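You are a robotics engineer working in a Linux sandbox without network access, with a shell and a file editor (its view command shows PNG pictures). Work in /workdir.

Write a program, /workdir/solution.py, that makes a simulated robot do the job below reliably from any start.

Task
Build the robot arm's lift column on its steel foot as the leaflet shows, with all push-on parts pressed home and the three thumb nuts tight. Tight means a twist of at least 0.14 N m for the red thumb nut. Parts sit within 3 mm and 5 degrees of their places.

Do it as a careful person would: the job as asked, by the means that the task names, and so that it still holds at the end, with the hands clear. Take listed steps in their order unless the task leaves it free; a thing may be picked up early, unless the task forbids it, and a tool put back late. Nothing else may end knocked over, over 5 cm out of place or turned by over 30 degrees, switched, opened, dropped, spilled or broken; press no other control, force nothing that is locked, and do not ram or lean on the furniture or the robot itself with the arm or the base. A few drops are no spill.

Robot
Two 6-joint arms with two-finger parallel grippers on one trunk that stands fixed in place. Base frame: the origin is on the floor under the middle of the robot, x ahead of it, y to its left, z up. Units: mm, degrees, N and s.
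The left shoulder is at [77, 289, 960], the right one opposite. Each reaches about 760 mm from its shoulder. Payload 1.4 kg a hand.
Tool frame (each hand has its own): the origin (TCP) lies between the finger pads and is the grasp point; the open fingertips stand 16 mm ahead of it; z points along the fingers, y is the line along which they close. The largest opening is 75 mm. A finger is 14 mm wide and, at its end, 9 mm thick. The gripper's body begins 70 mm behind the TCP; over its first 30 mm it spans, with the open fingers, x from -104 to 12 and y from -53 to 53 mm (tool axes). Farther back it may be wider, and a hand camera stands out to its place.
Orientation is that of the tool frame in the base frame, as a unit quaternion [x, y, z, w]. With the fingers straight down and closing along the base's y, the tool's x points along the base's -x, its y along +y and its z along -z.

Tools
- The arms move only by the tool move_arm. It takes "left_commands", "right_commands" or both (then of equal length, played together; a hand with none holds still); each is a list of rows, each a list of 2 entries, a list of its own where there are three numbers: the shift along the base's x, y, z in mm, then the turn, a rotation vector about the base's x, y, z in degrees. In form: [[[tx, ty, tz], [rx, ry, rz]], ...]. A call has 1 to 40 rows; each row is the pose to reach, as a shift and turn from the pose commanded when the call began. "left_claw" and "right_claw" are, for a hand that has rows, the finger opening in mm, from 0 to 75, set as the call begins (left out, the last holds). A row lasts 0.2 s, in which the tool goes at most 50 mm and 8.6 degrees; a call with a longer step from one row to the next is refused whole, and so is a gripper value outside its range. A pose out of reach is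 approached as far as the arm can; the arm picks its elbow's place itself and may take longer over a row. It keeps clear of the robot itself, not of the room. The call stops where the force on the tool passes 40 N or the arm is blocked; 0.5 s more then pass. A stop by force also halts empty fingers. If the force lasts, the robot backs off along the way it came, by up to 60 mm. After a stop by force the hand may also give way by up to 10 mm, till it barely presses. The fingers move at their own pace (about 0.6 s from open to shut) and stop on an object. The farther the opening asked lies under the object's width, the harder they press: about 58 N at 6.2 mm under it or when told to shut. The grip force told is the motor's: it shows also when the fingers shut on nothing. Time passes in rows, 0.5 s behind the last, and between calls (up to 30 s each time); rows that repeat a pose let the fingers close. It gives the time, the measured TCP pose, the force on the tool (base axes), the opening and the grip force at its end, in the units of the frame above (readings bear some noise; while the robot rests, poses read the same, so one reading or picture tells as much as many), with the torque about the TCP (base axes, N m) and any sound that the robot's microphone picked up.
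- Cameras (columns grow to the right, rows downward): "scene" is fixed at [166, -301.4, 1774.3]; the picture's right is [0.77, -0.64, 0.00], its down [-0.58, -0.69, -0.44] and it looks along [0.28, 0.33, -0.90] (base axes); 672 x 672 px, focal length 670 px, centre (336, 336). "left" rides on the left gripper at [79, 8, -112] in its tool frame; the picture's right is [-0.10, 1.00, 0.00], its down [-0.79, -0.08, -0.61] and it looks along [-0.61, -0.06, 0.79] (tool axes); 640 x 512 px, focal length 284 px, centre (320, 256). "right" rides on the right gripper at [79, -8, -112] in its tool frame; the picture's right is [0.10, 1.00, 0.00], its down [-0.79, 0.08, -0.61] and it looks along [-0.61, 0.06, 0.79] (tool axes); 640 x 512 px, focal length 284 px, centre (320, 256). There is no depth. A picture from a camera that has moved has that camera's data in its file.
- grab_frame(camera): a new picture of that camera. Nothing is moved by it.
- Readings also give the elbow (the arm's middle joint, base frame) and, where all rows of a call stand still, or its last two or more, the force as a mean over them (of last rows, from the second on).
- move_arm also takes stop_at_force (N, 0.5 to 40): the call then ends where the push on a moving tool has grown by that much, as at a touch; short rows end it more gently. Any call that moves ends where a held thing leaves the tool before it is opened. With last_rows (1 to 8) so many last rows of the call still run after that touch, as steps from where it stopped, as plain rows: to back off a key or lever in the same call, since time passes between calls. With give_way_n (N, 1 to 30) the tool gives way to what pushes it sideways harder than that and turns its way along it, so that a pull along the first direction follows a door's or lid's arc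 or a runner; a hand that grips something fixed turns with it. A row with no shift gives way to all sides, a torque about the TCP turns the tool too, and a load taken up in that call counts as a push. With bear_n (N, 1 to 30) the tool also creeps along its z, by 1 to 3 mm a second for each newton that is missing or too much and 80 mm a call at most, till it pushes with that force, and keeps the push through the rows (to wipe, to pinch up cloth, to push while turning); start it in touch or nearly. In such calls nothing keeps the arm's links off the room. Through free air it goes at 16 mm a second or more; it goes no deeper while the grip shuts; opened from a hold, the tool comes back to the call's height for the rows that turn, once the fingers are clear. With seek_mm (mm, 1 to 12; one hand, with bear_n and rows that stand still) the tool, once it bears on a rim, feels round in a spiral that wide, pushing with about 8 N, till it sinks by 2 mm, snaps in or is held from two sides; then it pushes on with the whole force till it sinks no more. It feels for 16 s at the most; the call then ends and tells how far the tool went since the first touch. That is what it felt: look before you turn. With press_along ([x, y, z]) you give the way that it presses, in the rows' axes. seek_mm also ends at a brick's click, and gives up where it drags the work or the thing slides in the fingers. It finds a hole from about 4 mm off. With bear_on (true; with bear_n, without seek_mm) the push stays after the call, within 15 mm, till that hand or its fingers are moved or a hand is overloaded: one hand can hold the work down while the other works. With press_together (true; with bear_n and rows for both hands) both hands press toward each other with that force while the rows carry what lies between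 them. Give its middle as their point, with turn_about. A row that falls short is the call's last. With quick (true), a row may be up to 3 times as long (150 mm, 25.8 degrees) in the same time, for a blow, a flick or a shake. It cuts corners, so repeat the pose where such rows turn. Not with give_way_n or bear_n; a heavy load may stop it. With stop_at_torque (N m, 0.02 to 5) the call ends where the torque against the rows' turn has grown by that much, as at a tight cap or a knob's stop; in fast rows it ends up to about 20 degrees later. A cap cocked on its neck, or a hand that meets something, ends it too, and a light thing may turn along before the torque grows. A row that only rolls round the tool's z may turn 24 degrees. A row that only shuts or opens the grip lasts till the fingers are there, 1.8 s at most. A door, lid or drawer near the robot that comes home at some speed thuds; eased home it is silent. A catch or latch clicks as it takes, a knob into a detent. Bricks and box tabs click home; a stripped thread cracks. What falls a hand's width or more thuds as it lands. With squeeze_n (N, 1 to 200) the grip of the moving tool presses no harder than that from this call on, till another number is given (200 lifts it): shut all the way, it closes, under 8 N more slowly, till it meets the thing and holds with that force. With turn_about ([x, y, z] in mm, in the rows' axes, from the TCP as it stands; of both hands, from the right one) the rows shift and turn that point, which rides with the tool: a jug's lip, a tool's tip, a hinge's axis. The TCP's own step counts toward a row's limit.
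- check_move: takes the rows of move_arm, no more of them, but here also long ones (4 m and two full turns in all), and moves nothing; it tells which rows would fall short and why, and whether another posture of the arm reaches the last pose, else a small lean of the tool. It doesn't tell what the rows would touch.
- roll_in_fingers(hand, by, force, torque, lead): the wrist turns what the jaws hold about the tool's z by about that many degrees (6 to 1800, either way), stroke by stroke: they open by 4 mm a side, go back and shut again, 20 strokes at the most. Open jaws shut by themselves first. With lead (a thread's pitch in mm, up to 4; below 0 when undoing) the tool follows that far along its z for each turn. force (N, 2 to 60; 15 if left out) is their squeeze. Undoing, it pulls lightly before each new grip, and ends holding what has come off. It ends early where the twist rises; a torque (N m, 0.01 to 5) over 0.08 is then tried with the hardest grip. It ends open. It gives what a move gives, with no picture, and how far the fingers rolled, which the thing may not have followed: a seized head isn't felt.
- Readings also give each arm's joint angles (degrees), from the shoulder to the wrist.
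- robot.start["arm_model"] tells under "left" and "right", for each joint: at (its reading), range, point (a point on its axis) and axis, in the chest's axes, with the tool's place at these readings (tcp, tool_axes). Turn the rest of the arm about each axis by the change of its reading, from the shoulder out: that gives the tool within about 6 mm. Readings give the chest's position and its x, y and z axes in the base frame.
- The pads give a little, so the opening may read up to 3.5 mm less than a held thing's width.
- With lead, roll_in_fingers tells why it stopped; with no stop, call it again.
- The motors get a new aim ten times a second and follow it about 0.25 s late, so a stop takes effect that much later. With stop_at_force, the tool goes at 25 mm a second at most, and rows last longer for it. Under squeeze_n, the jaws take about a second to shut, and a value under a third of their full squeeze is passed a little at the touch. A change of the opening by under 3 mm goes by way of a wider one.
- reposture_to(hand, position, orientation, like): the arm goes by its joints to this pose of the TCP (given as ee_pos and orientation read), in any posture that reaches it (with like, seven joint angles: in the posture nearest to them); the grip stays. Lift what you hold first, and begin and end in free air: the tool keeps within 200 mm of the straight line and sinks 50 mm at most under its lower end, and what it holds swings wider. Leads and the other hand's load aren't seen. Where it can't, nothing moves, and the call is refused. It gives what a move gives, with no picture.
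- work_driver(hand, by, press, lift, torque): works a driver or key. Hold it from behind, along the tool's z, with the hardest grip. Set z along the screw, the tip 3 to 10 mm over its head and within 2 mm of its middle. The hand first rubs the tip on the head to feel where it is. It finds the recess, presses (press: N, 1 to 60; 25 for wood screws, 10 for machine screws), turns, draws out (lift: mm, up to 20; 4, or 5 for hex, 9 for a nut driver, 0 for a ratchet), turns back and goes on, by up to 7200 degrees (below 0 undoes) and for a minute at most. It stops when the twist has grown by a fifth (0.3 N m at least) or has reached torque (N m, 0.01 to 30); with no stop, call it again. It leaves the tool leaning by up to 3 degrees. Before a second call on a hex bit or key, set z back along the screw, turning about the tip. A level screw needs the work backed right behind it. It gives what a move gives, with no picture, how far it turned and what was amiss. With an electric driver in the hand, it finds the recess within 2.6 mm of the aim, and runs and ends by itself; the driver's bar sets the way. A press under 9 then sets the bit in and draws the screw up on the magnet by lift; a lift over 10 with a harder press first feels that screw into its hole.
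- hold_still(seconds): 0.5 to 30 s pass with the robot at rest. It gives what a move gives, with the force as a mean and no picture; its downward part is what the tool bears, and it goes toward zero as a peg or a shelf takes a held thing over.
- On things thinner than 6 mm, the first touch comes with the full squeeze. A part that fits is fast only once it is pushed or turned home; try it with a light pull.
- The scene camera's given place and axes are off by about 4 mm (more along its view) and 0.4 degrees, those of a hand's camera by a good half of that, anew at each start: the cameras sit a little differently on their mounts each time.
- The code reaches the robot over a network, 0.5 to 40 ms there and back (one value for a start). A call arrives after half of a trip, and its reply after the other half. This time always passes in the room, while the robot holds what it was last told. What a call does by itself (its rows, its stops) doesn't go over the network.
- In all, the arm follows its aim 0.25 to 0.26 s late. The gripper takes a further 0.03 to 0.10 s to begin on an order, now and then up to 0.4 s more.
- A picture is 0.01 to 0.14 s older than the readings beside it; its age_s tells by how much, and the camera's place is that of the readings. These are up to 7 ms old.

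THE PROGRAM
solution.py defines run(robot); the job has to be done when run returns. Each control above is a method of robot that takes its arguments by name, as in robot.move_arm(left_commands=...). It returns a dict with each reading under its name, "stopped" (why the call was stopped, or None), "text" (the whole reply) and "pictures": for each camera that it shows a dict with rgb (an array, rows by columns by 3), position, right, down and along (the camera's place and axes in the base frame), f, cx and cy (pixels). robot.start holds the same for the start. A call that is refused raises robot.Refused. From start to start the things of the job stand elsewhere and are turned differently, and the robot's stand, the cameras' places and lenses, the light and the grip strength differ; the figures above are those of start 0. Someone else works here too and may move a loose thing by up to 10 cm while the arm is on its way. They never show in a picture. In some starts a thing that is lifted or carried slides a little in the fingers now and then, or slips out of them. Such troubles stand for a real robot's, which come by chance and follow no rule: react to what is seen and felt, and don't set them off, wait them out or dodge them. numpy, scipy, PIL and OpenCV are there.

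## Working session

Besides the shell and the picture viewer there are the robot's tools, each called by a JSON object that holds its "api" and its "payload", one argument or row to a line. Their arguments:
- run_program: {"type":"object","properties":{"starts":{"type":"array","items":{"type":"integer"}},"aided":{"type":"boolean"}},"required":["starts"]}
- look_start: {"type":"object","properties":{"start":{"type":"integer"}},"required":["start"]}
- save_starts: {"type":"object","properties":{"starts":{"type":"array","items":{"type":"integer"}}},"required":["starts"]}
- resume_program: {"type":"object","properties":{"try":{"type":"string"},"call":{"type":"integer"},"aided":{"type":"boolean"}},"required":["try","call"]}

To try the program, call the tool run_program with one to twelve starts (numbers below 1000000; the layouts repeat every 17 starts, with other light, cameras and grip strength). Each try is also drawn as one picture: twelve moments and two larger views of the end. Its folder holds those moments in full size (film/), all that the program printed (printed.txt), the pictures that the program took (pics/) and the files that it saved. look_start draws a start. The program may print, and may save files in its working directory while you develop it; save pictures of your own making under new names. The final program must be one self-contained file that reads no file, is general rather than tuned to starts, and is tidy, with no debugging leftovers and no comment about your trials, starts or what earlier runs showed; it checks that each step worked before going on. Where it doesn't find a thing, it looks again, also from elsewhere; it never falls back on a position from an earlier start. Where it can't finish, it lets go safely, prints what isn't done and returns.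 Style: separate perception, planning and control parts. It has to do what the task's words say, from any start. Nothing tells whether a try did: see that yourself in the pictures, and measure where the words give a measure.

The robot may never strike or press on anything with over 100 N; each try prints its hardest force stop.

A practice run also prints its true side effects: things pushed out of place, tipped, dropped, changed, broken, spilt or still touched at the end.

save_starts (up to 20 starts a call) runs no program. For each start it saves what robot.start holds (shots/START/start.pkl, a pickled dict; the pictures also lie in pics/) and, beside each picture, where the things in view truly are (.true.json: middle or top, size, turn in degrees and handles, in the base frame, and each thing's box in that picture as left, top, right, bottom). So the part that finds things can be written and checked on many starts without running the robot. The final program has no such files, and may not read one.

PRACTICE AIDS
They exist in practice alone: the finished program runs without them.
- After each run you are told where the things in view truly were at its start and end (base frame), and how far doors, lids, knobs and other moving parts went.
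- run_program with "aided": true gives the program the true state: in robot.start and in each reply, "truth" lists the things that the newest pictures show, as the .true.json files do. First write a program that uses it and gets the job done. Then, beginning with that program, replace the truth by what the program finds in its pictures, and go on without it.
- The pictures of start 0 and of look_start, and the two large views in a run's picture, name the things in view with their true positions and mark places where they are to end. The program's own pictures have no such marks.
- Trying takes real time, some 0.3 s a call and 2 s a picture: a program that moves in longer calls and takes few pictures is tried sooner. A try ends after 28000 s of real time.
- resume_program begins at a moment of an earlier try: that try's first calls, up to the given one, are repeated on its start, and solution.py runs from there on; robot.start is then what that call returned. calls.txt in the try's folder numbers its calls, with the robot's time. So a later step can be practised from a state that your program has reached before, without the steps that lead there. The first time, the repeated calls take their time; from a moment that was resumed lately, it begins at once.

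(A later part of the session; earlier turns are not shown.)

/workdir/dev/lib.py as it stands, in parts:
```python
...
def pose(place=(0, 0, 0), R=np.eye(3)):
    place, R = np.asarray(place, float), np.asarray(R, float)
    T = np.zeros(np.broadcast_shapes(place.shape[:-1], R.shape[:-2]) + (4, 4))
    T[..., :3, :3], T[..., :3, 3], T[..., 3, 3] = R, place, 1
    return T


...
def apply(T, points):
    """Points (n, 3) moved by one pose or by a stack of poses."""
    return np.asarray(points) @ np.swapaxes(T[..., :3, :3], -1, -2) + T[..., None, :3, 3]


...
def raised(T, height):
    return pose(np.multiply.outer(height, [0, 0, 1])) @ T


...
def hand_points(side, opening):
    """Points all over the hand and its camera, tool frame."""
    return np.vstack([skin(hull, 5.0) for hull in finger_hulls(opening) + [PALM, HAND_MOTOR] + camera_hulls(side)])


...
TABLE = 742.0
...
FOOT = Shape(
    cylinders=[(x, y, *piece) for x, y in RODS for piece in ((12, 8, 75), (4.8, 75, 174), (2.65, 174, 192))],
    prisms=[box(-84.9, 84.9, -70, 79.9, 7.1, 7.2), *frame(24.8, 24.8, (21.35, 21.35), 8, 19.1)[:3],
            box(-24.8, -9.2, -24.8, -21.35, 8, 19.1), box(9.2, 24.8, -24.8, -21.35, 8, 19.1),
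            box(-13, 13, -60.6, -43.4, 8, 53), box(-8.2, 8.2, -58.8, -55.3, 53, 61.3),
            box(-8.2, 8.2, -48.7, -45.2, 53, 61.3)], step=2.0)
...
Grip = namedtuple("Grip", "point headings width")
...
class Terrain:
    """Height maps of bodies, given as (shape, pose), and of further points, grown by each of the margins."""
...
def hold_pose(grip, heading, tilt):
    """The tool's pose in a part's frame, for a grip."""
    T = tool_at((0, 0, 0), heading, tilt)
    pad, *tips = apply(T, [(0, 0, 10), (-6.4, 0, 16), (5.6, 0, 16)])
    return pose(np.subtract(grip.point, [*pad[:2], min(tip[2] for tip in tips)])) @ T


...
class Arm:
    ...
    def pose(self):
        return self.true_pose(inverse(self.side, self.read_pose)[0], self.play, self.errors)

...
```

```bash
cd /workdir; cat src/50_terrain.py src/55_grasps.py src/70_arm.py
```

```text
# ======================================================================================
# Planning: free space and paths
# ======================================================================================

CELL = 2.0
MAP_CORNER, MAP_SIZE = np.array([-100, -800]), (520, 800)
MARGINS = np.array([0, 2, 4, 6, 9, 13, 18, 24])
PLATFORM = Shape([(65, y, 62, 0, 1010) for y in (-300, 300)], [box(-100, 152, -452, 452, 0, 880)])
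ROOMY = 18


def cell_of(points):
    x, y = (((points[..., k] - MAP_CORNER[k]) / CELL + 0.5).astype(np.int32).clip(0, MAP_SIZE[k] - 1) for k in (0, 1))
    return x * MAP_SIZE[1] + y


class Terrain:
    """Height maps of bodies, given as (shape, pose), and of further points, grown by each of the margins."""

    def __init__(self, bodies, points=np.zeros((0, 3))):
        height = np.full(MAP_SIZE, TABLE, np.float32)
        for shape, T in [(PLATFORM, np.eye(4)), *bodies]:
            for solid in shape.pieces:
                corners = apply(T, solid)
                outline = cv2.convexHull(np.round((corners[:, :2] - MAP_CORNER) / CELL * 8).astype(np.int32)[:, ::-1].copy())
                covered = cv2.fillConvexPoly(np.zeros(MAP_SIZE, np.uint8), outline, 1, shift=3) > 0
                height[covered] = np.maximum(height[covered], corners[:, 2].max())
        if len(points):
            tops = np.zeros(MAP_SIZE, np.float32)
            np.maximum.at(tops.ravel(), cell_of(points), points[:, 2].astype(np.float32))
            height = np.maximum(height, cv2.dilate(tops, np.ones((15, 15), np.uint8)))
        self.levels = []
        for margin in MARGINS:
            r = int(np.ceil(margin / CELL))
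            near = np.hypot(*np.mgrid[-r:r + 1, -r:r + 1]) <= margin / CELL + 0.3
            self.levels.append(cv2.dilate(height, near.astype(np.uint8)).ravel())

    def room(self, points, overhead):
        """For each set of points (n, p, 3), the greatest margin that they keep (-1: they collide).
        overhead is the share of the margin that each point must also keep upward."""
        cells, z = cell_of(points), points[..., 2]
        overhead = np.broadcast_to(overhead, z.shape)
        room = np.full(len(points), MARGINS[-1])
        owner = np.broadcast_to(np.arange(len(points))[:, None], z.shape)
        for level, margin, less in zip(self.levels[::-1], MARGINS[::-1], [*MARGINS[-2::-1], -1]):
            hit = z - overhead * margin < level[cells]
            cells, z, overhead, owner = cells[hit], z[hit], overhead[hit], owner[hit]
            room[owner] = less
        return room


def arm_room(terrain, side, q, opening, load=None, at_work=False):
    """The margin that an arm keeps at each of the postures q, with load (points, tool frame) in
    its hand. At work, the finger tips may come right down to what lies under them."""
    q = np.reshape(q, (-1, 6))
    hand = hand_points(side, round(opening))[::1 if at_work else 3]
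    load = np.zeros((0, 3)) if load is None else load
    overhead = np.ones(len(hand) + len(load) + len(WRIST_POINTS) + len(FOREARM_POINTS))
    if at_work:
        overhead[:len(hand) + len(load)] = np.r_[np.clip(-hand[:, 2] / 60, 0, 0.7), np.zeros(len(load))]
    return np.concatenate([terrain.room(arm_points(side, batch, np.vstack([hand, load])), overhead)
                           for batch in np.array_split(q, len(q) // 40 + 1)])


JOINT_TRAVEL = np.array([9.0, 9, 7, 4.5, 3.5, 2.5])


def joint_line(a, b, step=14.0):
    n = int(np.linalg.norm((b - a) * JOINT_TRAVEL) / step) + 1
    return a + np.arange(1, n + 1)[:, None] / n * (b - a)


def find_path(terrain, side, start, goal, opening, load=None):
    """Postures that lead from start to goal through free air, or None."""
    ends = np.array([start, goal])
    end_room = arm_room(terrain, side, ends, opening, load)

    def free(q):
        away = np.linalg.norm((q[:, None] - ends) * JOINT_TRAVEL, axis=2)
        needed = np.minimum((end_room * 0.6 + 0.12 * (away - 30).clip(0)).min(1), ROOMY)
        return arm_room(terrain, side, q, opening, load) >= needed

    def joined(a, b):
        way = joint_line(a, b)
        return free(way[len(way) // 2::6]).all() and free(way).all()

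    if joined(start, goal):
        return joint_line(start, goal)
    chance = np.random.default_rng(0)
    trees = [[[start]], [[goal]]]
    for attempt in range(60):
        around = ends[0] + chance.uniform(0, 1, (12, 1)) ** 2 * (ends[1] - ends[0]) if attempt % 2 else \
            ends[1] + chance.uniform(0, 1, (12, 1)) ** 2 * (ends[0] - ends[1])
        places = forward(side, around + chance.normal(0, 4 + attempt / 2, (12, 6)))
        vias, slack = inverse(side, raised(places, chance.uniform(0, 200, 12)))
        vias = vias[slack > 0]
        for via in vias[free(vias)] if len(vias) else ():
            routes = []
            for tree in trees:
                nearest = sorted(tree, key=lambda route: np.linalg.norm((route[-1] - via) * JOINT_TRAVEL))[:2]
                route = next((route + [via] for route in [tree[0], *nearest][:len(tree)] if joined(route[-1], via)), None)
                if route:
                    tree.append(route)
                    routes.append(route)
            if len(routes) == 2:
                route = routes[0] + routes[1][-2::-1]
                return np.vstack([joint_line(a, b) for a, b in zip(route, route[1:])])
    return None


def way_out(terrain, arm, T, opening, load=None):
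    """Postures on a straight line from the tool pose T out to where there is room to travel."""
    start = arm.solve(T[None])[0]
    if arm_room(terrain, arm.side, start, opening, load)[0] >= ROOMY:
        return start
    side = np.cross([0, 0, 1], T[:3, 1])
    best = (-np.inf, start)
    for back, across, up in ((0, 0, 1), (0.4, 0, 1), (1, 0, 1), (1, 0, 0.3), (-0.5, 0, 1), (-1, 0, 0.4),
                             (0.4, 0.5, 1), (0.4, -0.5, 1), (1, 0.5, 0.5), (1, -0.5, 0.5)):
        direction = back * side + across * T[:3, 1] + [0, 0, up]
        lengths = np.arange(0, 200, 7.0)
        q, slack = arm.solve(pose(lengths[:, None] * direction / np.linalg.norm(direction)) @ T)
        q = q[:max(1, np.argmax(np.r_[slack, -1] < 0.5))]
        open_air = arm_room(terrain, arm.side, q, opening, load)
        q = q[:np.argmax(open_air.clip(None, ROOMY)) + 1]
        room = arm_room(terrain, arm.side, q, opening, load, at_work=True)
        squeezed = (room[0] - room).clip(0)[room < 9].sum() + 30 * (room[1:] < 0).sum()
        merit = min(open_air.max(), ROOMY) - 1.5 * squeezed - 0.15 * len(q) - 0.5 * (room < 6).sum()
        if merit > best[0]:
            best = (merit, q)
        if up == 1 and merit > ROOMY - 2.5:
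            break
    return best[1]
# ======================================================================================
# Planning: grasps
# ======================================================================================

TILTS = (-15, -8, 0, 8, 16, 24, 32, 39, 45, 51)
LIFT = 32.0
HOVER = 12.0
PICK_SPARE, RELEASE_SPARE = 18.0, 9.0


@dataclass(eq=False)
class Thing:
    """A loose part. For a round one, the yaw of its pose means nothing."""
    kind: Kind
    pose: np.ndarray


# hold: the tool's pose in the part's frame; pick_turn: the turn of that frame that makes it so on
# the table; goal: the part's pose where it is let go; drop: how far that is above its seat.
Plan = namedtuple("Plan", "merit arm grip tilt hold pick_turn goal drop")


def hold_pose(grip, heading, tilt):
    """The tool's pose in a part's frame, for a grip."""
    T = tool_at((0, 0, 0), heading, tilt)
    pad, *tips = apply(T, [(0, 0, 10), (-6.4, 0, 16), (5.6, 0, 16)])
    return pose(np.subtract(grip.point, [*pad[:2], min(tip[2] for tip in tips)])) @ T


def turns_of(kind):
    """The turns about its axis that leave a part looking the same."""
    return np.arange(0, 360, 360 / (kind.symmetry or 30))


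def rate(terrain, arm, tools, rises, opening):
    """How good each tool pose is for working there and at these heights above it (below 0: not at all)."""
    q, slack = arm.solve(raised(tools[:, None], np.asarray(rises, float)))
    slack, merit = slack.min(1), np.full(len(tools), -99.0)
    for k in np.flatnonzero(slack > 2):
        room = arm_room(terrain, arm.side, q[k, 0], opening, at_work=True)[0]
        if room >= 2:
            room = min(room, arm_room(terrain, arm.side, q[k, 1:], opening, at_work=True).min())
        if room >= 2:
            merit[k] = 20 - 30 / min(room, 13) - 16 / min(slack[k], 16) - 0.012 * np.abs(q[k, 0, 4:]).sum()
    return merit


def holds_of(kind):
    for grip in kind.grips:
        for heading, tilt in product(grip.headings or (0,), TILTS):
            yield grip, tilt, hold_pose(grip, heading, tilt)


def best_pick(terrain, arm, thing, grip, hold):
    """The best way to take a thing with a given hold: its merit and the turn of the thing's frame."""
    turns = turns_of(thing.kind)
    merit = rate(terrain, arm, thing.pose @ hinge(2, turns) @ hold, (0, 15, LIFT + 8), min(grip.width + PICK_SPARE, OPEN))
    return merit.max(), turns[merit.argmax()]


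def best_place(terrain, arm, kind, seat, grip, hold):
    """The best way to bring a part to its seat with a given hold: its merit, the part's pose
    there, and how far above that it has to be let go."""
    seats = seat @ hinge(2, turns_of(kind))
    top = kind.entry + HOVER + 3
    best = (-99, seat, 0)
    for drop in kind.drops:
        rises = np.linspace(drop, top, int((top - drop) / 25) + 2)
        merit = rate(terrain, arm, seats @ hold, rises, grip.width + RELEASE_SPARE) - 0.06 * drop
        if merit.max() > best[0]:
            best = (merit.max(), seats[merit.argmax()], drop)
        if merit.max() > 12:
            break
    return best


def plan_transfer(bench, arms, things, seat):
    """The best plan that brings one of these like things straight to the seat, with that thing."""
    kind, best = things[0].kind, (None, None)
    terrain = bench.terrain()
    places = []
    for arm, (grip, tilt, hold) in product(arms, holds_of(kind)):
        merit, goal, drop = best_place(terrain, arm, kind, seat, grip, hold)
        if merit > 0:
            places.append(Plan(merit - 0.05 * abs(tilt - 5), arm, grip, tilt, hold, 0, goal, drop))
    places.sort(key=lambda plan: -plan.merit)
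    for thing in things:
        terrain = bench.terrain(without=thing)
        for plan in places:
            if best[0] and plan.merit + 17 <= best[0].merit:
                break
            merit, pick_turn = best_pick(terrain, plan.arm, thing, plan.grip, plan.hold)
            if merit > 0 and (not best[0] or plan.merit + merit > best[0].merit):
                best = (plan._replace(merit=plan.merit + merit, pick_turn=pick_turn), thing)
    return (*best, places)
# ======================================================================================
# Control: the arms
# ======================================================================================

class Trouble(Exception):
    """A step didn't go as planned; it may be tried again."""


class Arm:
    """One arm. The robot reads and takes poses as its motors have them; this class converts
    between those and true poses by the calibrated errors."""

    def __init__(self, robot, name):
        self.robot, self.name, self.side = robot, name, SIDES[name]
        self.errors = np.zeros(len(ARM_ERROR_SPREAD))
        self.reply = robot.start
        self.aim = self.read_pose
        self.play = 0
        self.load = None
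        picture = robot.start["pictures"][name]
        self.read_mounts = [inv(self.read_pose) @ camera_pose(picture)]
        self.seen_mount = fit_mount(picture, self.read_mounts[0], round(self.opening))[0]

    def reading(self, what):
        return np.array(self.reply[f"{self.name}_{what}"])

    @property
    def read_pose(self):
        return pose(self.reading("ee_pos"), Rotation.from_quat(self.reading("orientation")).as_matrix())

    @property
    def opening(self):
        return float(self.reading("grip_width"))

    @property
    def pose(self):
        return self.true_pose(inverse(self.side, self.read_pose)[0], self.play, self.errors)

    @property
    def posture(self):
        return inverse(self.side, self.pose)[0]

    @property
    def cargo(self):
        """Points all over what the hand holds, tool frame."""
        return None if self.load is None else apply(self.load[1], self.load[0].surface)

    def mount(self, errors=None):
        return nudge(self.seen_mount, (self.errors if errors is None else errors)[12:])

    def base_error(self, errors):
        base = pose(shoulder(self.side))
        return nudge(base, errors[6:12]) @ inv(base)

    def true_pose(self, motors, play, errors):
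        links = motors + errors[:6] + sag(self.side, motors) - [BASE_PLAY * play, 0, 0, 0, 0, 0]
        return self.base_error(errors) @ forward(self.side, links)

    def motors_for(self, T):
        links, slack = inverse(self.side, inv(self.base_error(self.errors)) @ T)
        motors = links - self.errors[:6] - sag(self.side, links)
        return motors, np.minimum(slack + 5, inverse(self.side, forward(self.side, motors))[1])

    def solve(self, T):
        """The postures for true poses, as the planner sees them, and the slack left at each."""
        q, slack = inverse(self.side, T)
        return q, np.minimum(slack + 1.5, self.motors_for(T)[1])

    def take(self, reply):
        """Notes the reply to a call. Tells why the call was cut short, if it was."""
        self.reply = reply
        short = [str(value) for key, value in reply.items() if "out of reach" in key]
        if reply["stopped"] or short:
            self.aim = self.read_pose
            return reply["stopped"] or short[0]
        return None

    def send(self, aims, claw=None, **options):
        """Runs through poses as the motors have them."""
        if claw is not None:
            options[f"{self.name}_claw"] = float(np.clip(claw, 0, OPEN))
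        while len(aims):
            turns = turn_vector(aims[:40, :3, :3] @ self.aim[:3, :3].T)
            n = max(1, np.argmax(np.r_[np.linalg.norm(turns, axis=1), 180] > 165))
            rows = np.stack([aims[:n, :3, 3] - self.aim[:3, 3], turns[:n]], 1)
            self.aim, aims = aims[n - 1], aims[n:]
            cut = self.take(self.robot.move_arm(**{f"{self.name}_commands": rows.round(3).tolist()}, **options))
            if cut:
                return cut
        return None

    def run(self, poses, pace=35.0, keep_lag=False, **options):
        """Follows true poses at up to pace mm a row, easing in and out. With keep_lag, the
        present distance between aim and reading is taken to last."""
        here, aim = inverse(self.side, self.read_pose)[0], inverse(self.side, self.aim)[0]
        motors = self.motors_for(poses)[0]
        held = here[0] - BASE_PLAY * self.play
        for row in motors:
            if abs(row[0] - held) > 0.03:
                self.play, held = np.sign(row[0] - held), row[0]
            row[0] += BASE_PLAY * self.play
        motors = np.vstack([aim, motors + keep_lag * (aim - here)])
        poses = forward(self.side, motors)
        shifts = np.linalg.norm(np.diff(poses[:, :3, 3], axis=0), axis=1)
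        turns = np.linalg.norm(turn_vector(poses[1:, :3, :3] @ np.swapaxes(poses[:-1, :3, :3], 1, 2)), axis=1)
        rows = np.r_[0, np.cumsum(np.maximum(shifts, 5 * turns) / pace + 1e-6)]
        n = int(rows[-1]) + 1
        marks = (np.arange(1, n + 1) if n < 3 else np.r_[np.arange(0.5, n), n]) / n * rows[-1]
        return self.send(forward(self.side, np.stack([np.interp(marks, rows, q) for q in motors.T], 1)), **options)

    def slide(self, T, pace=12.0, keep_lag=True, **options):
        """Goes straight to the true pose T."""
        return self.run(line(self.pose, T), pace, keep_lag, **options)

    def settle(self, T, within=0.5, tries=2):
        """Makes up for what the soft joints fell short of T."""
        for _ in range(tries):
            error = gap(self.pose, T)
            if np.linalg.norm(error[:3]) < within and np.linalg.norm(error[3:]) < 0.5:
                break
            self.slide(T, 6)

    def jaws(self, opening, **options):
        self.send(self.aim[None], opening, **options)

    def look(self):
        picture = self.robot.grab_frame(camera=self.name)["pictures"][self.name]
        view = View(picture, camera_pose(picture))
        view.arm, view.opening, view.play, view.read_camera = self, round(self.opening), self.play, view.camera
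        if len(self.read_mounts) < 8:
            self.read_mounts.append(inv(self.read_pose) @ view.camera)
        return self.place_view(view)

    def place_view(self, view):
        """Sets a view's pose by the present calibration."""
        first = self.read_mounts[0]
        read_mount = nudge(first, np.mean([gap(first, other) for other in self.read_mounts], 0))
        view.joints = inverse(self.side, view.read_camera @ inv(read_mount))[0]
        view.set_tool(self.true_pose(view.joints, view.play, self.errors))
        return view
```

```bash
cd /workdir; cat dev/devkit.py dev/build.py dev/t8.py dev/load6.py dev/mont.py; cat shots/0/pics/000_scene.true.json | head -c 2500
```

```text
import sys, pickle, time, traceback
np.set_printoptions(precision=2,suppress=True,linewidth=190)
LEAF=Shape(prisms=[box(t*0.5,200,-215,215,0,t*0.866+12) for t in range(0,300,12)])
class Spy:
    def __init__(s,robot):
        s.robot=robot; s.start=robot.start; s.Refused=robot.Refused; s.n=0; s.clock=0
    def __getattr__(s,name):
        def call(**kw):
            s.n+=1; r=getattr(s.robot,name)(**kw); s.clock=r.get('clock',s.clock); s.last=r
            return r
        return call
def truth_pose(t,oy=0): return hinge(2,t.get('yaw',0),(*t['centre'][:2],TABLE))@pose([0,oy,0])
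def azimuth(side,p): return np.degrees(np.arctan2(p[1]-300*side,p[0]-60))
def draw(view,items,scale=3,crop=None,color=(255,0,255)):
    x0,y0,x1,y1=crop or (0,0,view.rgb.shape[1],view.rgb.shape[0])
    im=cv2.resize(view.rgb[y0:y1,x0:x1],None,fx=scale,fy=scale,interpolation=cv2.INTER_CUBIC)
    for i,(sh,T) in enumerate(items):
        _,uv,_=view.outline(alone(sh),T,[(a,b,0) for a,b in items[:i]+items[i+1:]])
        for u in uv: cv2.circle(im,(int(round(((u[0]-x0+.5)*scale-.5)*8)),int(round(((u[1]-y0+.5)*scale-.5)*8))),6,color if i==0 else (0,255,255),-1,cv2.LINE_AA,3)
    return im
def go(arm,terrain,T,claw=None):
    q,slack=arm.solve(T)
    if slack<0: print('unreachable',T[:3,3]); return False
    path=find_path(terrain,arm.side,arm.joints,q,75)
    if path is None: print('no path'); return False
    r=arm.run(path,claw=claw)
    if r: print('stopped',r)
    return True
def truth_setup(robot):
    arms=[Arm(robot,h) for h in SIDES]
    tr={t['name']:t for t in robot.start['truth']}
    foot=truth_pose(tr['column foot'],-5); sp=tr['threaded spindle']['centre']
    terrain=Terrain([(FOOT,foot),(LEAF,pose([sp[0]+66,sp[1]+60,TABLE])),(SPINDLE.shape,truth_pose(tr['threaded spindle']))])
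    park=lambda a: go(a,terrain,tool_at([250,470*a.side,1010],42*a.side,5))
    S=[]
    park(arms[1])
    for a in arms:
        az=azimuth(a.side,foot[:3,3]); n=0
        for dh,tilt,dist,el in ((0,15,330,62),(35,25,300,52),(-35,25,300,52),(0,45,300,30),(70,15,330,62),(-70,15,330,62),(20,40,270,38),(-20,5,330,70)):
            R=tool_at([0,0,0],az+dh,tilt); c=foot[:3,3]+[0,0,80]+dist*np.array([-np.cos(np.radians(el))*np.cos(np.radians(az+dh)),-np.cos(np.radians(el))*np.sin(np.radians(az+dh)),np.sin(np.radians(el))])
            T=pose(c-R[:3,:3]@a.mount[:3,3],R[:3,:3]); q,sl=a.solve(T)
            if sl<3 or arm_room(terrain,a.side,q,75)[0]<24: continue
            go(a,terrain,T); v=a.look()
            f=fit([v],alone(FOOT),swing_search(v,alone(FOOT),foot,6),[30,30,30,10,10,10],reaches=(8,6,6,4,4,3,3,2,2,1.5))
            print(a.name,dh,tilt,round(f.quality,2),f.edges,gap(foot,f.pose))
            if f.quality>0.5: S.append((v,inv(v.camera)@f.pose,f.information))
        park(a)
    f2,res=calibrate(arms,S,foot); print('foot',gap(foot,f2)); print(res)
    for a in arms: print(a.offsets,gap(a.first_mount,a.mount))
    return arms,f2,terrain,tr,park
NAMES={'stepper motor':(MOTOR,3.5),'orange carriage':(CARRIAGE,-7),'white top plate':(PLATE,-29),'blue micro servo':(SERVO,0),'limit switch module':(SWITCH,0),'red-sealed ball bearing':(BEARING,0),
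 'black bump stop':(STOP,0),'blue shaft coupler':(COUPLER,0),'yellow pinion':(PINION,0),'flanged rod bearing':(BUSH,0),'threaded spindle':(SPINDLE,0),'purple hand wheel':(WHEEL,0),'red thumb nut':(NUT,0)}
def truth_bench(truth):
    tr={t['name']:t for t in truth}; b=Bench(truth_pose(tr['column foot'],-5)); sp=tr['threaded spindle']['centre']
    b.fixtures=[(LEAF,pose([sp[0]+66,sp[1]+60,TABLE])),(Shape([(0,0,8,0,22)],[box(-20,20,-27,27,0,4)]),pose([sp[0],sp[1],TABLE]))]
    for t in truth:
        if t['name'] in NAMES:
            k,oy=NAMES[t['name']]; b.loose.append(Thing(k,raised(truth_pose(t,oy),4*(k is SPINDLE))))
    return b
import glob,sys
def source(pattern='/workdir/src/[0-9]*.py'):
    return '\n\n'.join(open(f).read().rstrip('\n')+'\n' for f in sorted(glob.glob(pattern)))
if __name__=='__main__':
    open('/workdir/dev/lib.py','w').write(source())
    if len(sys.argv)>1:
        extra='' if sys.argv[1]=='final' else ''.join('\n\n'+open(f'/workdir/dev/{n}.py').read() for n in sys.argv[1:])
        open('/workdir/solution.py','w').write(source()+extra)
from lib import *
import json
exec(open('devkit.py').read())
for s in map(int,sys.argv[1:]):
    d=pickle.load(open(f'../shots/{s}/start.pkl','rb')); R=type('R',(),{'start':d}); arms=[Arm(R,h) for h in SIDES]
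    b=truth_bench(json.load(open(f'../shots/{s}/pics/000_scene.true.json'))); print('start',s,b.foot[:2,3],round(yaw_of(b.foot))); t0=time.time()
    for kind in ORDER:
        for seat in kind.seats:
            things=[t for t in b.loose if t.kind is kind]; fake=not things
            if fake: things=[Thing(kind,pose([350,-200,TABLE]))]
            p,th,places=plan_transfer(b,arms,things,b.foot@pose(seat))
            hd=lambda T: round(wrap(yaw_of(T)-180))
            if p: print(f'  {kind.name[:8]}:{p.arm.name[0]} m{p.merit:.0f} t{p.tilt} h{hd(p.goal@p.hold)} d{p.drop}',end=';')
            else: print(f'  {kind.name[:8]}: NONE',[(q.arm.name[0],q.tilt,hd(q.goal@q.hold),round(q.merit)) for q in places[:2]],end=';')
            if not fake: b.loose.remove(th or things[0])
            b.built.append((kind.shape,pose(seat)))
    print(' time',round(time.time()-t0))
from lib import *
import os
exec(open('devkit.py').read())
def load(s,run='006'):
    D=pickle.load(open(f'../runs/{run}_start{s}/log.pkl','rb')); L=D['log']
    R=type('R',(),{'start':D['start']}); arms=[Arm(R,h) for h in SIDES]; V=[]
    foot=truth_pose([t for t in D['start']['truth'] if t['name']=='column foot'][0],-5)
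    for a in arms:
        M=[l for l in L if l['hand']==a.name]
        if not M: continue
        Ms=[inv(l['read'])@camera_pose(l['pic']) for l in M]
        a.read_mount=nudge(Ms[0],np.mean([gap(Ms[0],m) for m in Ms],0))
        G=[gap(a.read_mount,fit_mount(l['pic'],a.read_mount,75)[0]) for l in M[::4]]; a.mount=a.first_mount=nudge(a.read_mount,np.median(G,0)); a.mstd=np.std(G,0)
        for l in M:
            v=View(l['pic'],None); v.arm=a; v.opening=75; v.joints=inverse(a.side,camera_pose(l['pic'])@inv(a.read_mount))[0]; a.place_view(v); v.log=l; V.append(v)
    return arms,foot,V
def forget(v):
    for k in ('smooth','edge_maps'): v.__dict__.pop(k,None)
if __name__=='__main__':
  out={}
  for s in (0,5,9,11,3,2):
    arms,foot,V=load(s); S=[]
    for v in V[::3]:
        f=fit([v],alone(FOOT),swing_search(v,alone(FOOT),foot,6),[30,30,30,10,10,10],reaches=(8,6,6,4,4,3,3,2,2,1.5)); forget(v)
        if f.quality>0.5: S.append((v,inv(v.camera)@f.pose,f.information))
    f2,res=calibrate(arms,S,foot); print(s,len(S),'foot',gap(foot,f2),res.std(0),arms[0].mstd); rows=[]
    for v in V:
        v.arm.place_view(v); f=fit([v],alone(FOOT),swing_search(v,alone(FOOT),f2,1.2),[5,5,5,2,2,2],prior=f2); forget(v)
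        rows.append(dict(side=v.arm.side,q=v.joints,seen=inv(v.camera)@f.pose,info=f.information,quality=f.quality,mount=v.arm.first_mount,path=v.log['path'],aim=v.log['aim'],read=v.log['read']))
    print(np.round([r['quality'] for r in rows],2)); out[s]=(foot,rows)
  pickle.dump(out,open('../tmp/sight6.pkl','wb'))
import cv2, numpy as np, pickle
def montage(ims,cols,path,labels=None):
    h=max(i.shape[0] for i in ims); w=max(i.shape[1] for i in ims)
    rows=(len(ims)+cols-1)//cols
    M=np.zeros((rows*h,cols*w,3),np.uint8)
    for k,i in enumerate(ims):
        y,x=(k//cols)*h,(k%cols)*w
        M[y:y+i.shape[0],x:x+i.shape[1]]=i
        if labels: cv2.putText(M,str(labels[k]),(x+3,y+14),0,0.5,(255,255,0),1,cv2.LINE_AA)
    cv2.imwrite(path,M[...,::-1])
{"time_s": 0.0, "things": [{"name": "column foot", "centre": [466.0, 6.0, 838.0], "size": [170.0, 150.0, 192.0], "yaw": -88.0, "tilt": 0, "foot_top_z": [742.0, 934.0], "box": [292, 291, 427, 435]}, {"name": "stepper motor", "centre": [588.0, -143.0, 772.0], "size": [42.0, 49.0, 60.0], "yaw": -139.0, "tilt": 0, "foot_top_z": [742.0, 802.0], "box": [459, 369, 495, 404]}, {"name": "orange carriage", "centre": [417.0, 242.0, 751.0], "size": [152.0, 138.0, 18.0], "yaw": -90.0, "tilt": 0, "foot_top_z": [742.0, 760.0], "box": [212, 287, 282, 329]}, {"name": "blue micro servo", "centre": [602.0, -253.0, 758.0], "size": [23.0, 12.0, 32.0], "yaw": -34.0, "tilt": 0, "foot_top_z": [742.0, 774.0], "box": [522, 426, 542, 439]}, {"name": "white top plate", "centre": [565.0, 267.0, 749.0], "size": [152.0, 94.0, 14.0], "yaw": 76.0, "tilt": 0, "foot_top_z": [742.0, 756.0], "box": [283, 198, 348, 267]}, {"name": "red-sealed ball bearing", "centre": [564.0, -203.0, 746.0], "size": [24.0, 23.0, 8.0], "yaw": 175.0, "tilt": 0, "foot_top_z":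 [742.0, 750.0], "box": [483, 418, 499, 433]}, {"name": "black bump stop", "centre": [322.0, -51.0, 750.0], "size": [28.0, 27.0, 16.0], "yaw": -122.0, "tilt": 0, "foot_top_z": [742.0, 758.0], "box": [304, 438, 322, 458]}, {"name": "flanged rod bearing", "centre": [477.0, -120.0, 760.0], "size": [30.0, 29.0, 36.0], "yaw": -152.0, "tilt": 0, "foot_top_z": [742.0, 778.0], "box": [407, 409, 426, 427]}, {"name": "black bump stop", "centre": [420.0, -154.0, 750.0], "size": [28.0, 27.0, 16.0], "yaw": 142.0, "tilt": 0, "foot_top_z": [742.0, 758.0], "box": [394, 448, 412, 468]}, {"name": "flanged rod bearing", "centre": [366.0, -204.0, 760.0], "size": [30.0, 29.0, 36.0], "yaw": 5.0, "tilt": 0, "foot_top_z": [742.0, 778.0], "box": [389, 494, 409, 515]}, {"name": "black bump stop", "centre": [547.0, -290.0, 750.0], "size": [28.0, 27.0, 16.0], "yaw": 106.0, "tilt": 0, "foot_top_z": [742.0, 758.0], "box": [513, 463, 534, 483]}, {"name": "flanged rod bearing", "centre": [326.0, 20.0, 760.0], "size": [30.0, 29.0, 36.0], "yaw": -108.0, "tilt": 0, "foot_top_z": [742.0, 778.0], "box": [277, 402, 296, 421]}, {"name": "blue shaft coupler", "centre": [335.0, 110.0, 754.0], "size": [19.0, 19.0, 25.0], "yaw": -172.0, "tilt": 0, "foot_top_z": [742.0, 767.0], "box": [251, 361, 264, 377]}, {"name": "threaded spindle", "centre": [593.0, -45.0, 815.0], "size": [22.0, 22.0, 139.0], "yaw": -90.0, "tilt": 0, "foot_top_z": [746.0, 885.0], "box": [430, 305, 450, 347]}, {"name
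```

View /workdir/start0/pics/000_scene.png

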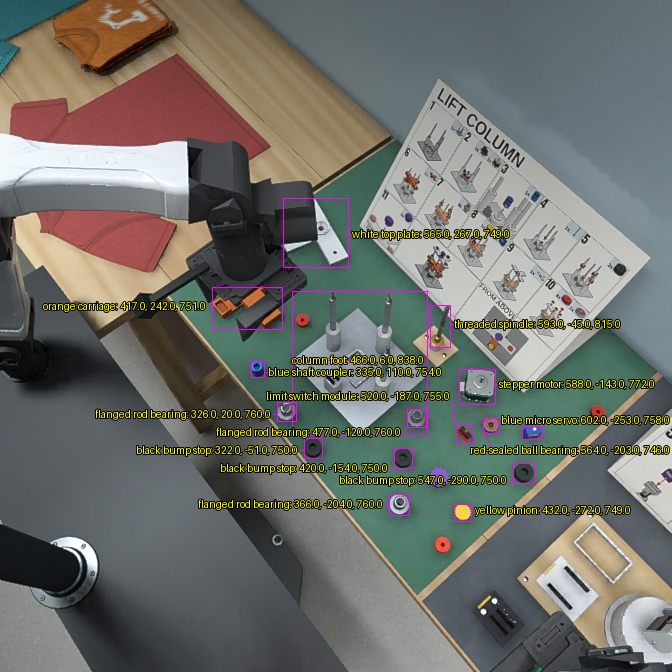

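```bash
cd /workdir/dev; ls ../tmp | head -100; sed -i "s#json.load(open(f'../shots/{s}/pics/000_scene.true.json')))#json.load(open(f'../shots/{s}/pics/000_scene.true.json'))['things'])#" t8.py; python build.py; (timeout 550 python t8.py 0 2 5 > ../tmp/a.txt 2>&1 &) ; timeout 550 python t8.py 3 9 11; cat ../tmp/a.txt
```

```text
a.png
b.png
c.png
cal_003_1.pkl
cal_003_13.pkl
cal_003_4.pkl
l.png
o1.txt
o2.txt
sight6.pkl
start 3 [281.01  44.26] -93
  stepper : NONE [];  limit sw:r m22 t-15 h87 d0;  shaft co:r m19 t0 h147 d0;  spindle:r m33 t8 h63 d0;  bump sto:l m29 t8 h-45 d60;  bump sto:r m29 t16 h87 d60;  bump sto:r m28 t16 h87 d60;  carriage:l m27 t-15 h177 d25;  rod bear:l m29 t8 h-45 d10;  rod bear:r m29 t24 h87 d10;  rod bear:r m25 t-15 h-177 d10;  servo:r m31 t0 h177 d0;  pinion:l m32 t-8 h-117 d0;  top plat:l m32 t8 h-3 d0;  ball bea: NONE [];  thumb nu:r m32 t16 h51 d0;  thumb nu:r m33 t8 h87 d0;  thumb nu:r m32 t16 h87 d0;  hand whe:r m33 t16 h63 d0; time 36
start 9 [348.   173.91] -89
  stepper : NONE [('l', 39, 1, 9), ('l', 45, 1, 9)];  limit sw:r m16 t32 h91 d0;  shaft co:l m30 t39 h-5 d0;  spindle:l m33 t8 h-29 d0;  bump sto:l m29 t8 h-17 d60;  bump sto:l m29 t8 h-89 d60;  bump sto:l m29 t24 h-5 d45;  carriage: NONE [('l', 24, 1, 13), ('l', 32, 1, 11)];  rod bear:l m30 t8 h-17 d10;  rod bear:r m26 t45 h7 d0;  rod bear:l m30 t39 h-5 d0;  servo:r m29 t-15 h-179 d0;  pinion:l m32 t39 h-29 d0;  top plat:l m33 t8 h1 d0;  ball bea:l m20 t8 h-17 d0;  thumb nu:l m31 t32 h-17 d0;  thumb nu:l m31 t32 h-5 d0;  thumb nu:l m32 t32 h-5 d0;  hand whe:l m33 t16 h-17 d0; time 19
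start 11 [349.04  34.11] 12
  stepper : NONE [('r', 39, 102, 1), ('r', 45, 102, 1)];  limit sw:r m30 t-15 h-78 d0;  shaft co:r m29 t39 h96 d0;  spindle:r m32 t24 h48 d0;  bump sto:l m28 t45 h-36 d30;  bump sto:r m27 t24 h96 d45;  bump sto:r m28 t45 h60 d30;  carriage:l m28 t16 h-78 d25;  rod bear:l m29 t39 h-36 d0;  rod bear:r m29 t45 h96 d0;  rod bear:r m29 t16 h84 d10;  servo: NONE [('l', 8, -78, 16), ('l', 8, -78, 16)];  pinion: NONE [('l', 8, -60, 16), ('r', 0, -24, 16)];  top plat:l m31 t8 h12 d0;  ball bea:r m17 t-15 h156 d0;  thumb nu:r m31 t16 h60 d0;  thumb nu:r m32 t24 h0 d0;  thumb nu:r m32 t8 h0 d0;  hand whe:r m33 t16 h48 d0; time 23
start 0 [461.     5.83] -88
  stepper : NONE [('r', 39, 2, 9), ('l', 39, 2, 9)];  limit sw:r m32 t8 h2 d0;  shaft co:r m30 t39 h8 d0;  spindle:r m31 t39 h32 d0;  bump sto:l m26 t45 h-88 d30;  bump sto:r m28 t45 h32 d30;  bump sto:l m28 t45 h-28 d30;  carriage:l m31 t39 h2 d0;  rod bear:l m27 t51 h-88 d0;  rod bear:r m30 t24 h-4 d10;  rod bear:r m29 t51 h-4 d0;  servo:r m30 t39 h2 d0;  pinion:r m32 t0 h140 d0;  top plat:l m27 t45 h-88 d0;  ball bea: NONE [];  thumb nu:l m31 t32 h-4 d0;  thumb nu:r m32 t16 h32 d0;  thumb nu:l m32 t32 h-4 d0;  hand whe:r m32 t24 h44 d0; time 33
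start 2 [502.01   8.74] -87
  stepper : NONE [('r', 39, 3, 9), ('l', 39, 3, 9)];  limit sw:r m17 t45 h93 d0;  shaft co:r m30 t39 h9 d0;  spindle:r m31 t45 h33 d0;  bump sto:l m25 t45 h-63 d75;  bump sto:r m28 t45 h21 d30;  bump sto:l m28 t45 h-27 d30;  carriage: NONE [('r', 45, 3, 14), ('l', 45, 3, 14)];  rod bear:r m25 t51 h69 d35;  rod bear:r m29 t39 h33 d0;  rod bear:r m28 t39 h21 d0;  servo:r m30 t39 h3 d0;  pinion:r m31 t39 h21 d0;  top plat:l m30 t45 h3 d0;  ball bea: NONE [];  thumb nu:l m31 t45 h-3 d0;  thumb nu:r m31 t24 h33 d0;  thumb nu:l m31 t32 h-27 d0;  hand whe:l m32 t32 h-27 d0; time 14
start 5 [382.99 -65.65] 94
  stepper : NONE [];  limit sw:r m24 t32 h94 d0;  shaft co:r m29 t-15 h-14 d0;  spindle:r m32 t24 h34 d0;  bump sto:r m28 t45 h46 d30;  bump sto:r m28 t16 h58 d60;  bump sto:r m28 t8 h10 d60;  carriage: NONE [('r', 16, 4, 11)];  rod bear:r m29 t8 h82 d10;  rod bear:r m29 t16 h58 d10;  rod bear:l m27 t45 h-2 d0;  servo:r m31 t8 h4 d0;  pinion:r m33 t8 h34 d0;  top plat:l m29 t32 h-86 d0;  ball bea:r m17 t0 h130 d0;  thumb nu:r m32 t8 h46 d0;  thumb nu:r m31 t32 h10 d0;  thumb nu:r m32 t8 h34 d0;  hand whe:r m32 t8 h34 d0; time 22
```

View /workdir/tmp/l.png

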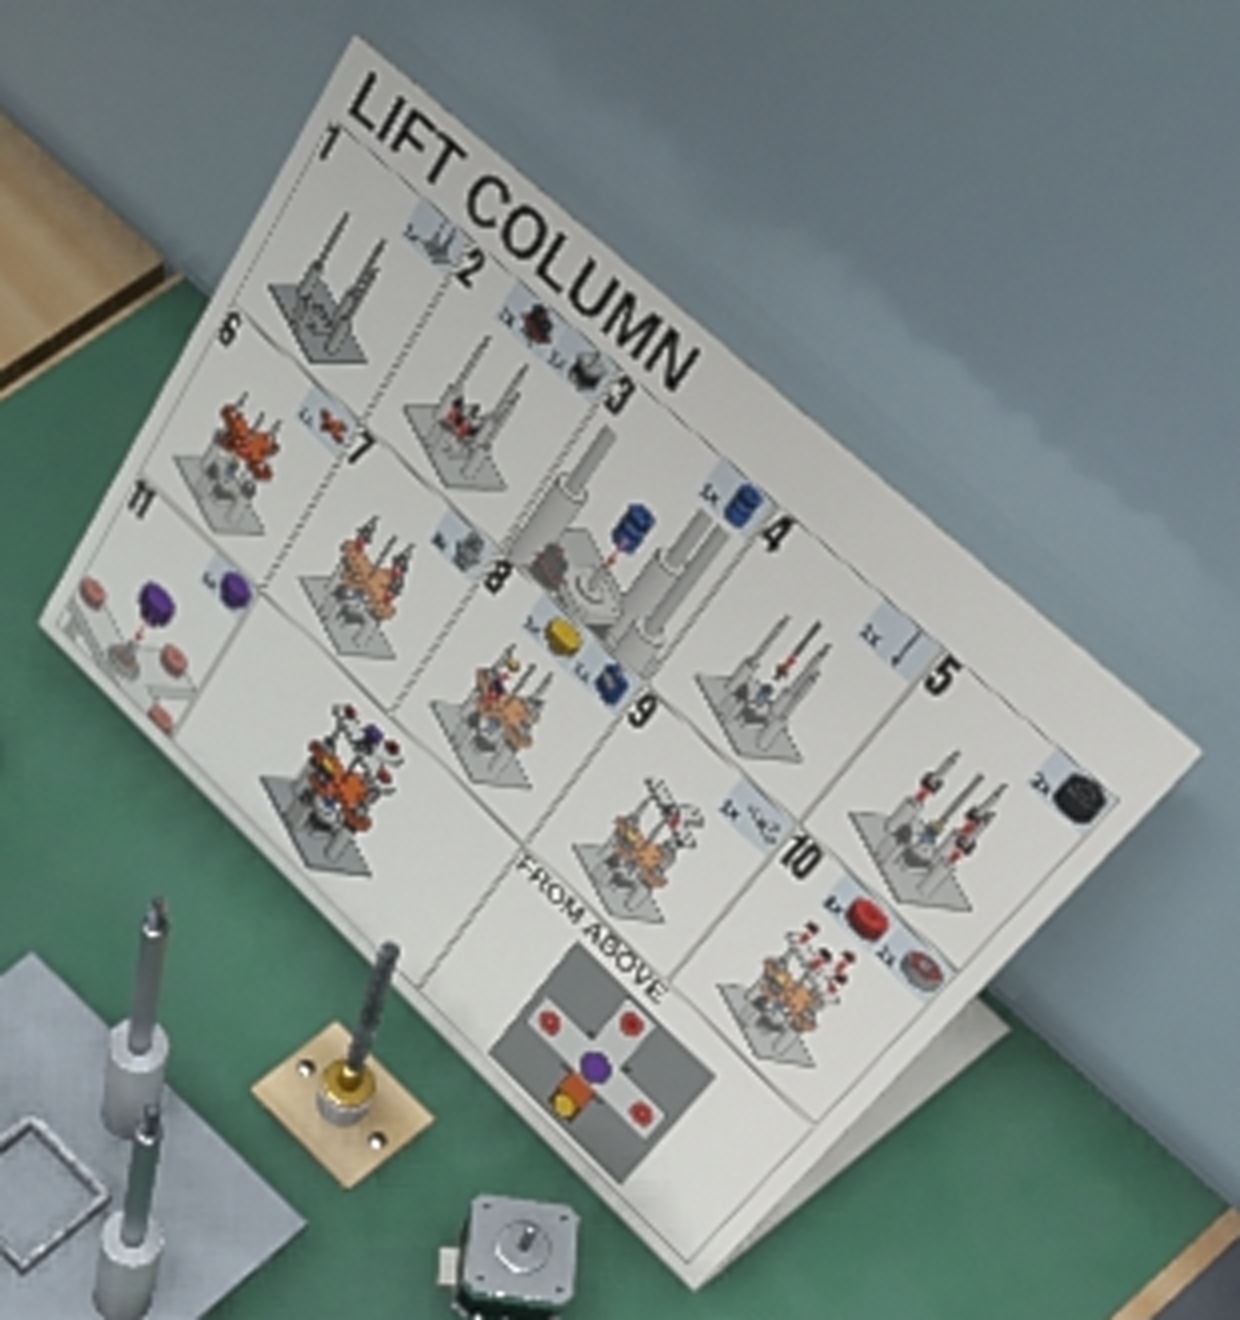

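```bash
cd /workdir; cat dev/show_leaf.py; ls runs; ls runs/002* | head -20; cat dev/exp2.py
```

```text
import pickle,cv2,numpy as np
from mont import *
L=pickle.load(open(f'../runs/004_start3/log.pkl','rb'))
ims=[cv2.resize(l['pic']['rgb'][:300,60:580][::-1,::-1],None,fx=1.2,fy=1.2,interpolation=cv2.INTER_CUBIC) for l in L if l['tag'].startswith('leaf')]
montage(ims,3,'../tmp/a.png')
for s in (1,4,13):
    L=pickle.load(open(f'../runs/003_start{s}/log.pkl','rb'))
    print([ (i,l['tag'],l['cam'][0]) for i,l in enumerate(L)])
print(L[0]['truth'][:3])
002_start0
003_start1
003_start13
003_start4
004_start15
004_start3
005_start0
005_start4
006_start0
006_start11
006_start2
006_start3
006_start5
006_start9
calls.txt
film
film.png
pics
printed.txt
solution.py
def run(robot):
    sys.stdout=open('log.txt','w',buffering=1); robot=Spy(robot)
    arms=[Arm(robot,h) for h in SIDES]
    tr={t['name']:t for t in robot.start['truth']}
    foot=truth_pose(tr['column foot'],-5); sp=tr['threaded spindle']['centre']
    terrain=Terrain([(FOOT,foot),(LEAF,pose([sp[0]+66,sp[1]+60,TABLE])),(Shape([(0,0,15,0,150)]),truth_pose(tr['threaded spindle'])),
        (Shape(prisms=[box(0,900,-700,700,0,62),box(0,900,-790,sp[1]-300,0,235)]),pose([0,0,TABLE]))])
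    park=lambda a: go(a,terrain,tool_at([270,470*a.side,1020],39*a.side,10))
    rng=np.random.default_rng(int(sp[0]+sp[1])); log=[]
    park(arms[1])
    for a in arms:
        poses=[]
        while len(poses)<34:
            p=rng.uniform([220,-120,840],[620,380,1020])*[1,a.side,1]; hd=np.degrees(np.arctan2(*(foot[:2,3]-p[:2])[::-1]))+rng.uniform(-35,35)
            T=tool_at(p,hd,rng.uniform(-12,50)); q,sl=a.solve(T)
            if sl<4: continue
            v=View(robot.start['pictures'][a.name],T@a.mount,[(hand_shape(75),T,1.5)]); P=apply(foot,FOOT.points[::10])
            if v.shows(P).mean()<0.75 or np.linalg.norm(v.camera[:3,3]-foot[:3,3]-[0,0,80])>370 or arm_room(terrain,a.side,q,75)[0]<24: continue
            poses.append(T)
        while poses:
            k=np.argmin([np.linalg.norm((a.solve(T)[0]-a.joints)*JOINT_TRAVEL) for T in poses]); T=poses.pop(k); q0=a.joints
            path=find_path(terrain,a.side,a.joints,a.solve(T)[0],75)
            if path is None: continue
            r=a.run(path)
            if r: print('stopped',r,T[:3,3])
            v=a.look(); log.append(dict(hand=a.name,pic=robot.last['pictures'][a.name],read=a.read_pose,aim=a.aim,path=np.vstack([q0,path]),force=a.reading('contact_force'),truth=robot.last['truth']))
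        park(a)
    pickle.dump(dict(log=log,start=robot.start),open('log.pkl','wb'))
```

```bash
cd /workdir/dev; cat > t9.py <<'E'
from lib import *
np.set_printoptions(linewidth=200)
foot=pose([450,0,TABLE]); ter=Terrain([(FOOT,foot)])
tilts=np.arange(-25,61,5)
def room(T,op):
    h=hand_points(1,round(op)); P=apply(raised(T,np.array([0,12,25.])),h)
    return ter.room(P,np.clip(-h[:,2]/60,0,0.7)).min()
print(' '*22,' '.join(f'{t:3d}' for t in tilts))
seat=foot@pose([0,0,8])
for hd in (90,270,0):
  for off in (-13,0):
    for z in (17,28):
        d=np.array([np.cos(np.radians(hd)),np.sin(np.radians(hd))])*off
        print(f'body h{hd:3d} off{off:4d} z{z:3d}',' '.join(f'{room(seat@hold_pose(Grip((*d,z),0,0),hd,t),48):3d}' for t in tilts))
for hd in range(90,271,15):
    print(f'shaft h{hd:3d}            ',' '.join(f'{room(seat@hold_pose(Grip((0,0,42),0,0),hd,t),10):3d}' for t in tilts))
E
python t9.py
```

```text
                       -25 -20 -15 -10  -5   0   5  10  15  20  25  30  35  40  45  50  55  60
body h 90 off -13 z 17  -1  -1  -1  -1  -1  -1  -1  -1  -1  -1   0   6   6   6   6   6   6  -1
body h 90 off -13 z 28  -1  -1  -1  -1  -1  -1  -1  -1  -1  -1   0   6   6   6   6   6   6   6
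body h 90 off   0 z 17  -1  -1  -1  -1  -1  -1  -1  -1  -1  -1  -1  -1   6   6   6   6   0  -1
body h 90 off   0 z 28  -1  -1  -1  -1  -1  -1  -1  -1  -1  -1  -1  -1   6   6   6   6   6   6
body h270 off -13 z 17  -1  -1  -1  -1  -1  -1  -1  -1  -1  -1  -1  -1  -1  -1  -1  -1  -1  -1
body h270 off -13 z 28  -1  -1  -1  -1  -1  -1  -1  -1  -1  -1  -1  -1  -1  -1  -1  -1  -1  -1
body h270 off   0 z 17   2  -1  -1  -1  -1  -1  -1  -1  -1  -1  -1  -1  -1  -1  -1  -1  -1  -1
body h270 off   0 z 28   2  -1  -1  -1  -1  -1  -1  -1  -1  -1  -1  -1  -1  -1  -1  -1  -1  -1
body h  0 off -13 z 17  -1  -1  -1  -1  -1  -1  -1  -1  -1  -1  -1  -1  -1  -1  -1  -1  -1  -1
body h  0 off -13 z 28  -1  -1  -1  -1  -1  -1  -1  -1  -1  -1  -1  -1  -1  -1  -1  -1  -1  -1
body h  0 off   0 z 17  -1  -1  -1  -1  -1  -1  -1  -1  -1  -1  -1  -1  -1  -1  -1  -1  -1  -1
body h  0 off   0 z 28  -1  -1  -1  -1  -1  -1  -1  -1  -1  -1  -1  -1  -1  -1  -1  -1  -1  -1
shaft h 90              -1  -1  -1  -1  -1  -1  -1  -1  -1  -1  -1  -1   0   9   9   9   9   9
shaft h105              -1  -1  -1  -1  -1  -1  -1  -1  -1  -1  -1  -1  -1   6   6   6   6   6
shaft h120              -1  -1  -1  -1  -1  -1  -1  -1  -1  -1  -1  -1  -1   0   2   2   2   2
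shaft h135              -1  -1  -1  -1  -1  -1  -1  -1  -1  -1  -1  -1  -1  -1  -1  -1  -1  -1
shaft h150              -1  -1  -1  -1  -1  -1  -1  -1  -1  -1  -1  -1  -1  -1  -1  -1  -1  -1
shaft h165              -1  -1  -1  -1  -1  -1  -1  -1  -1  -1  -1  -1  -1  -1  -1  -1  -1  -1
shaft h180              -1  -1  -1  -1  -1  -1  -1  -1  -1  -1  -1  -1  -1  -1  -1  -1  -1  -1
shaft h195              -1  -1  -1  -1  -1  -1  -1  -1  -1  -1  -1  -1  -1  -1  -1  -1  -1  -1
shaft h210              -1  -1  -1  -1  -1  -1  -1  -1  -1  -1  -1  -1  -1  -1  -1  -1  -1  -1
shaft h225              -1  -1  -1  -1  -1  -1  -1  -1  -1  -1  -1  -1  -1  -1  -1  -1  -1  -1
shaft h240               2   2   2   2   2   2   2   2   2   2  -1  -1  -1  -1  -1  -1  -1  -1
shaft h255               9   4   0  -1  -1  -1  -1  -1  -1  -1  -1  -1  -1  -1  -1  -1  -1  -1
shaft h270               9   4  -1  -1  -1  -1  -1  -1  -1  -1  -1  -1  -1  -1  -1  -1  -1  -1
```

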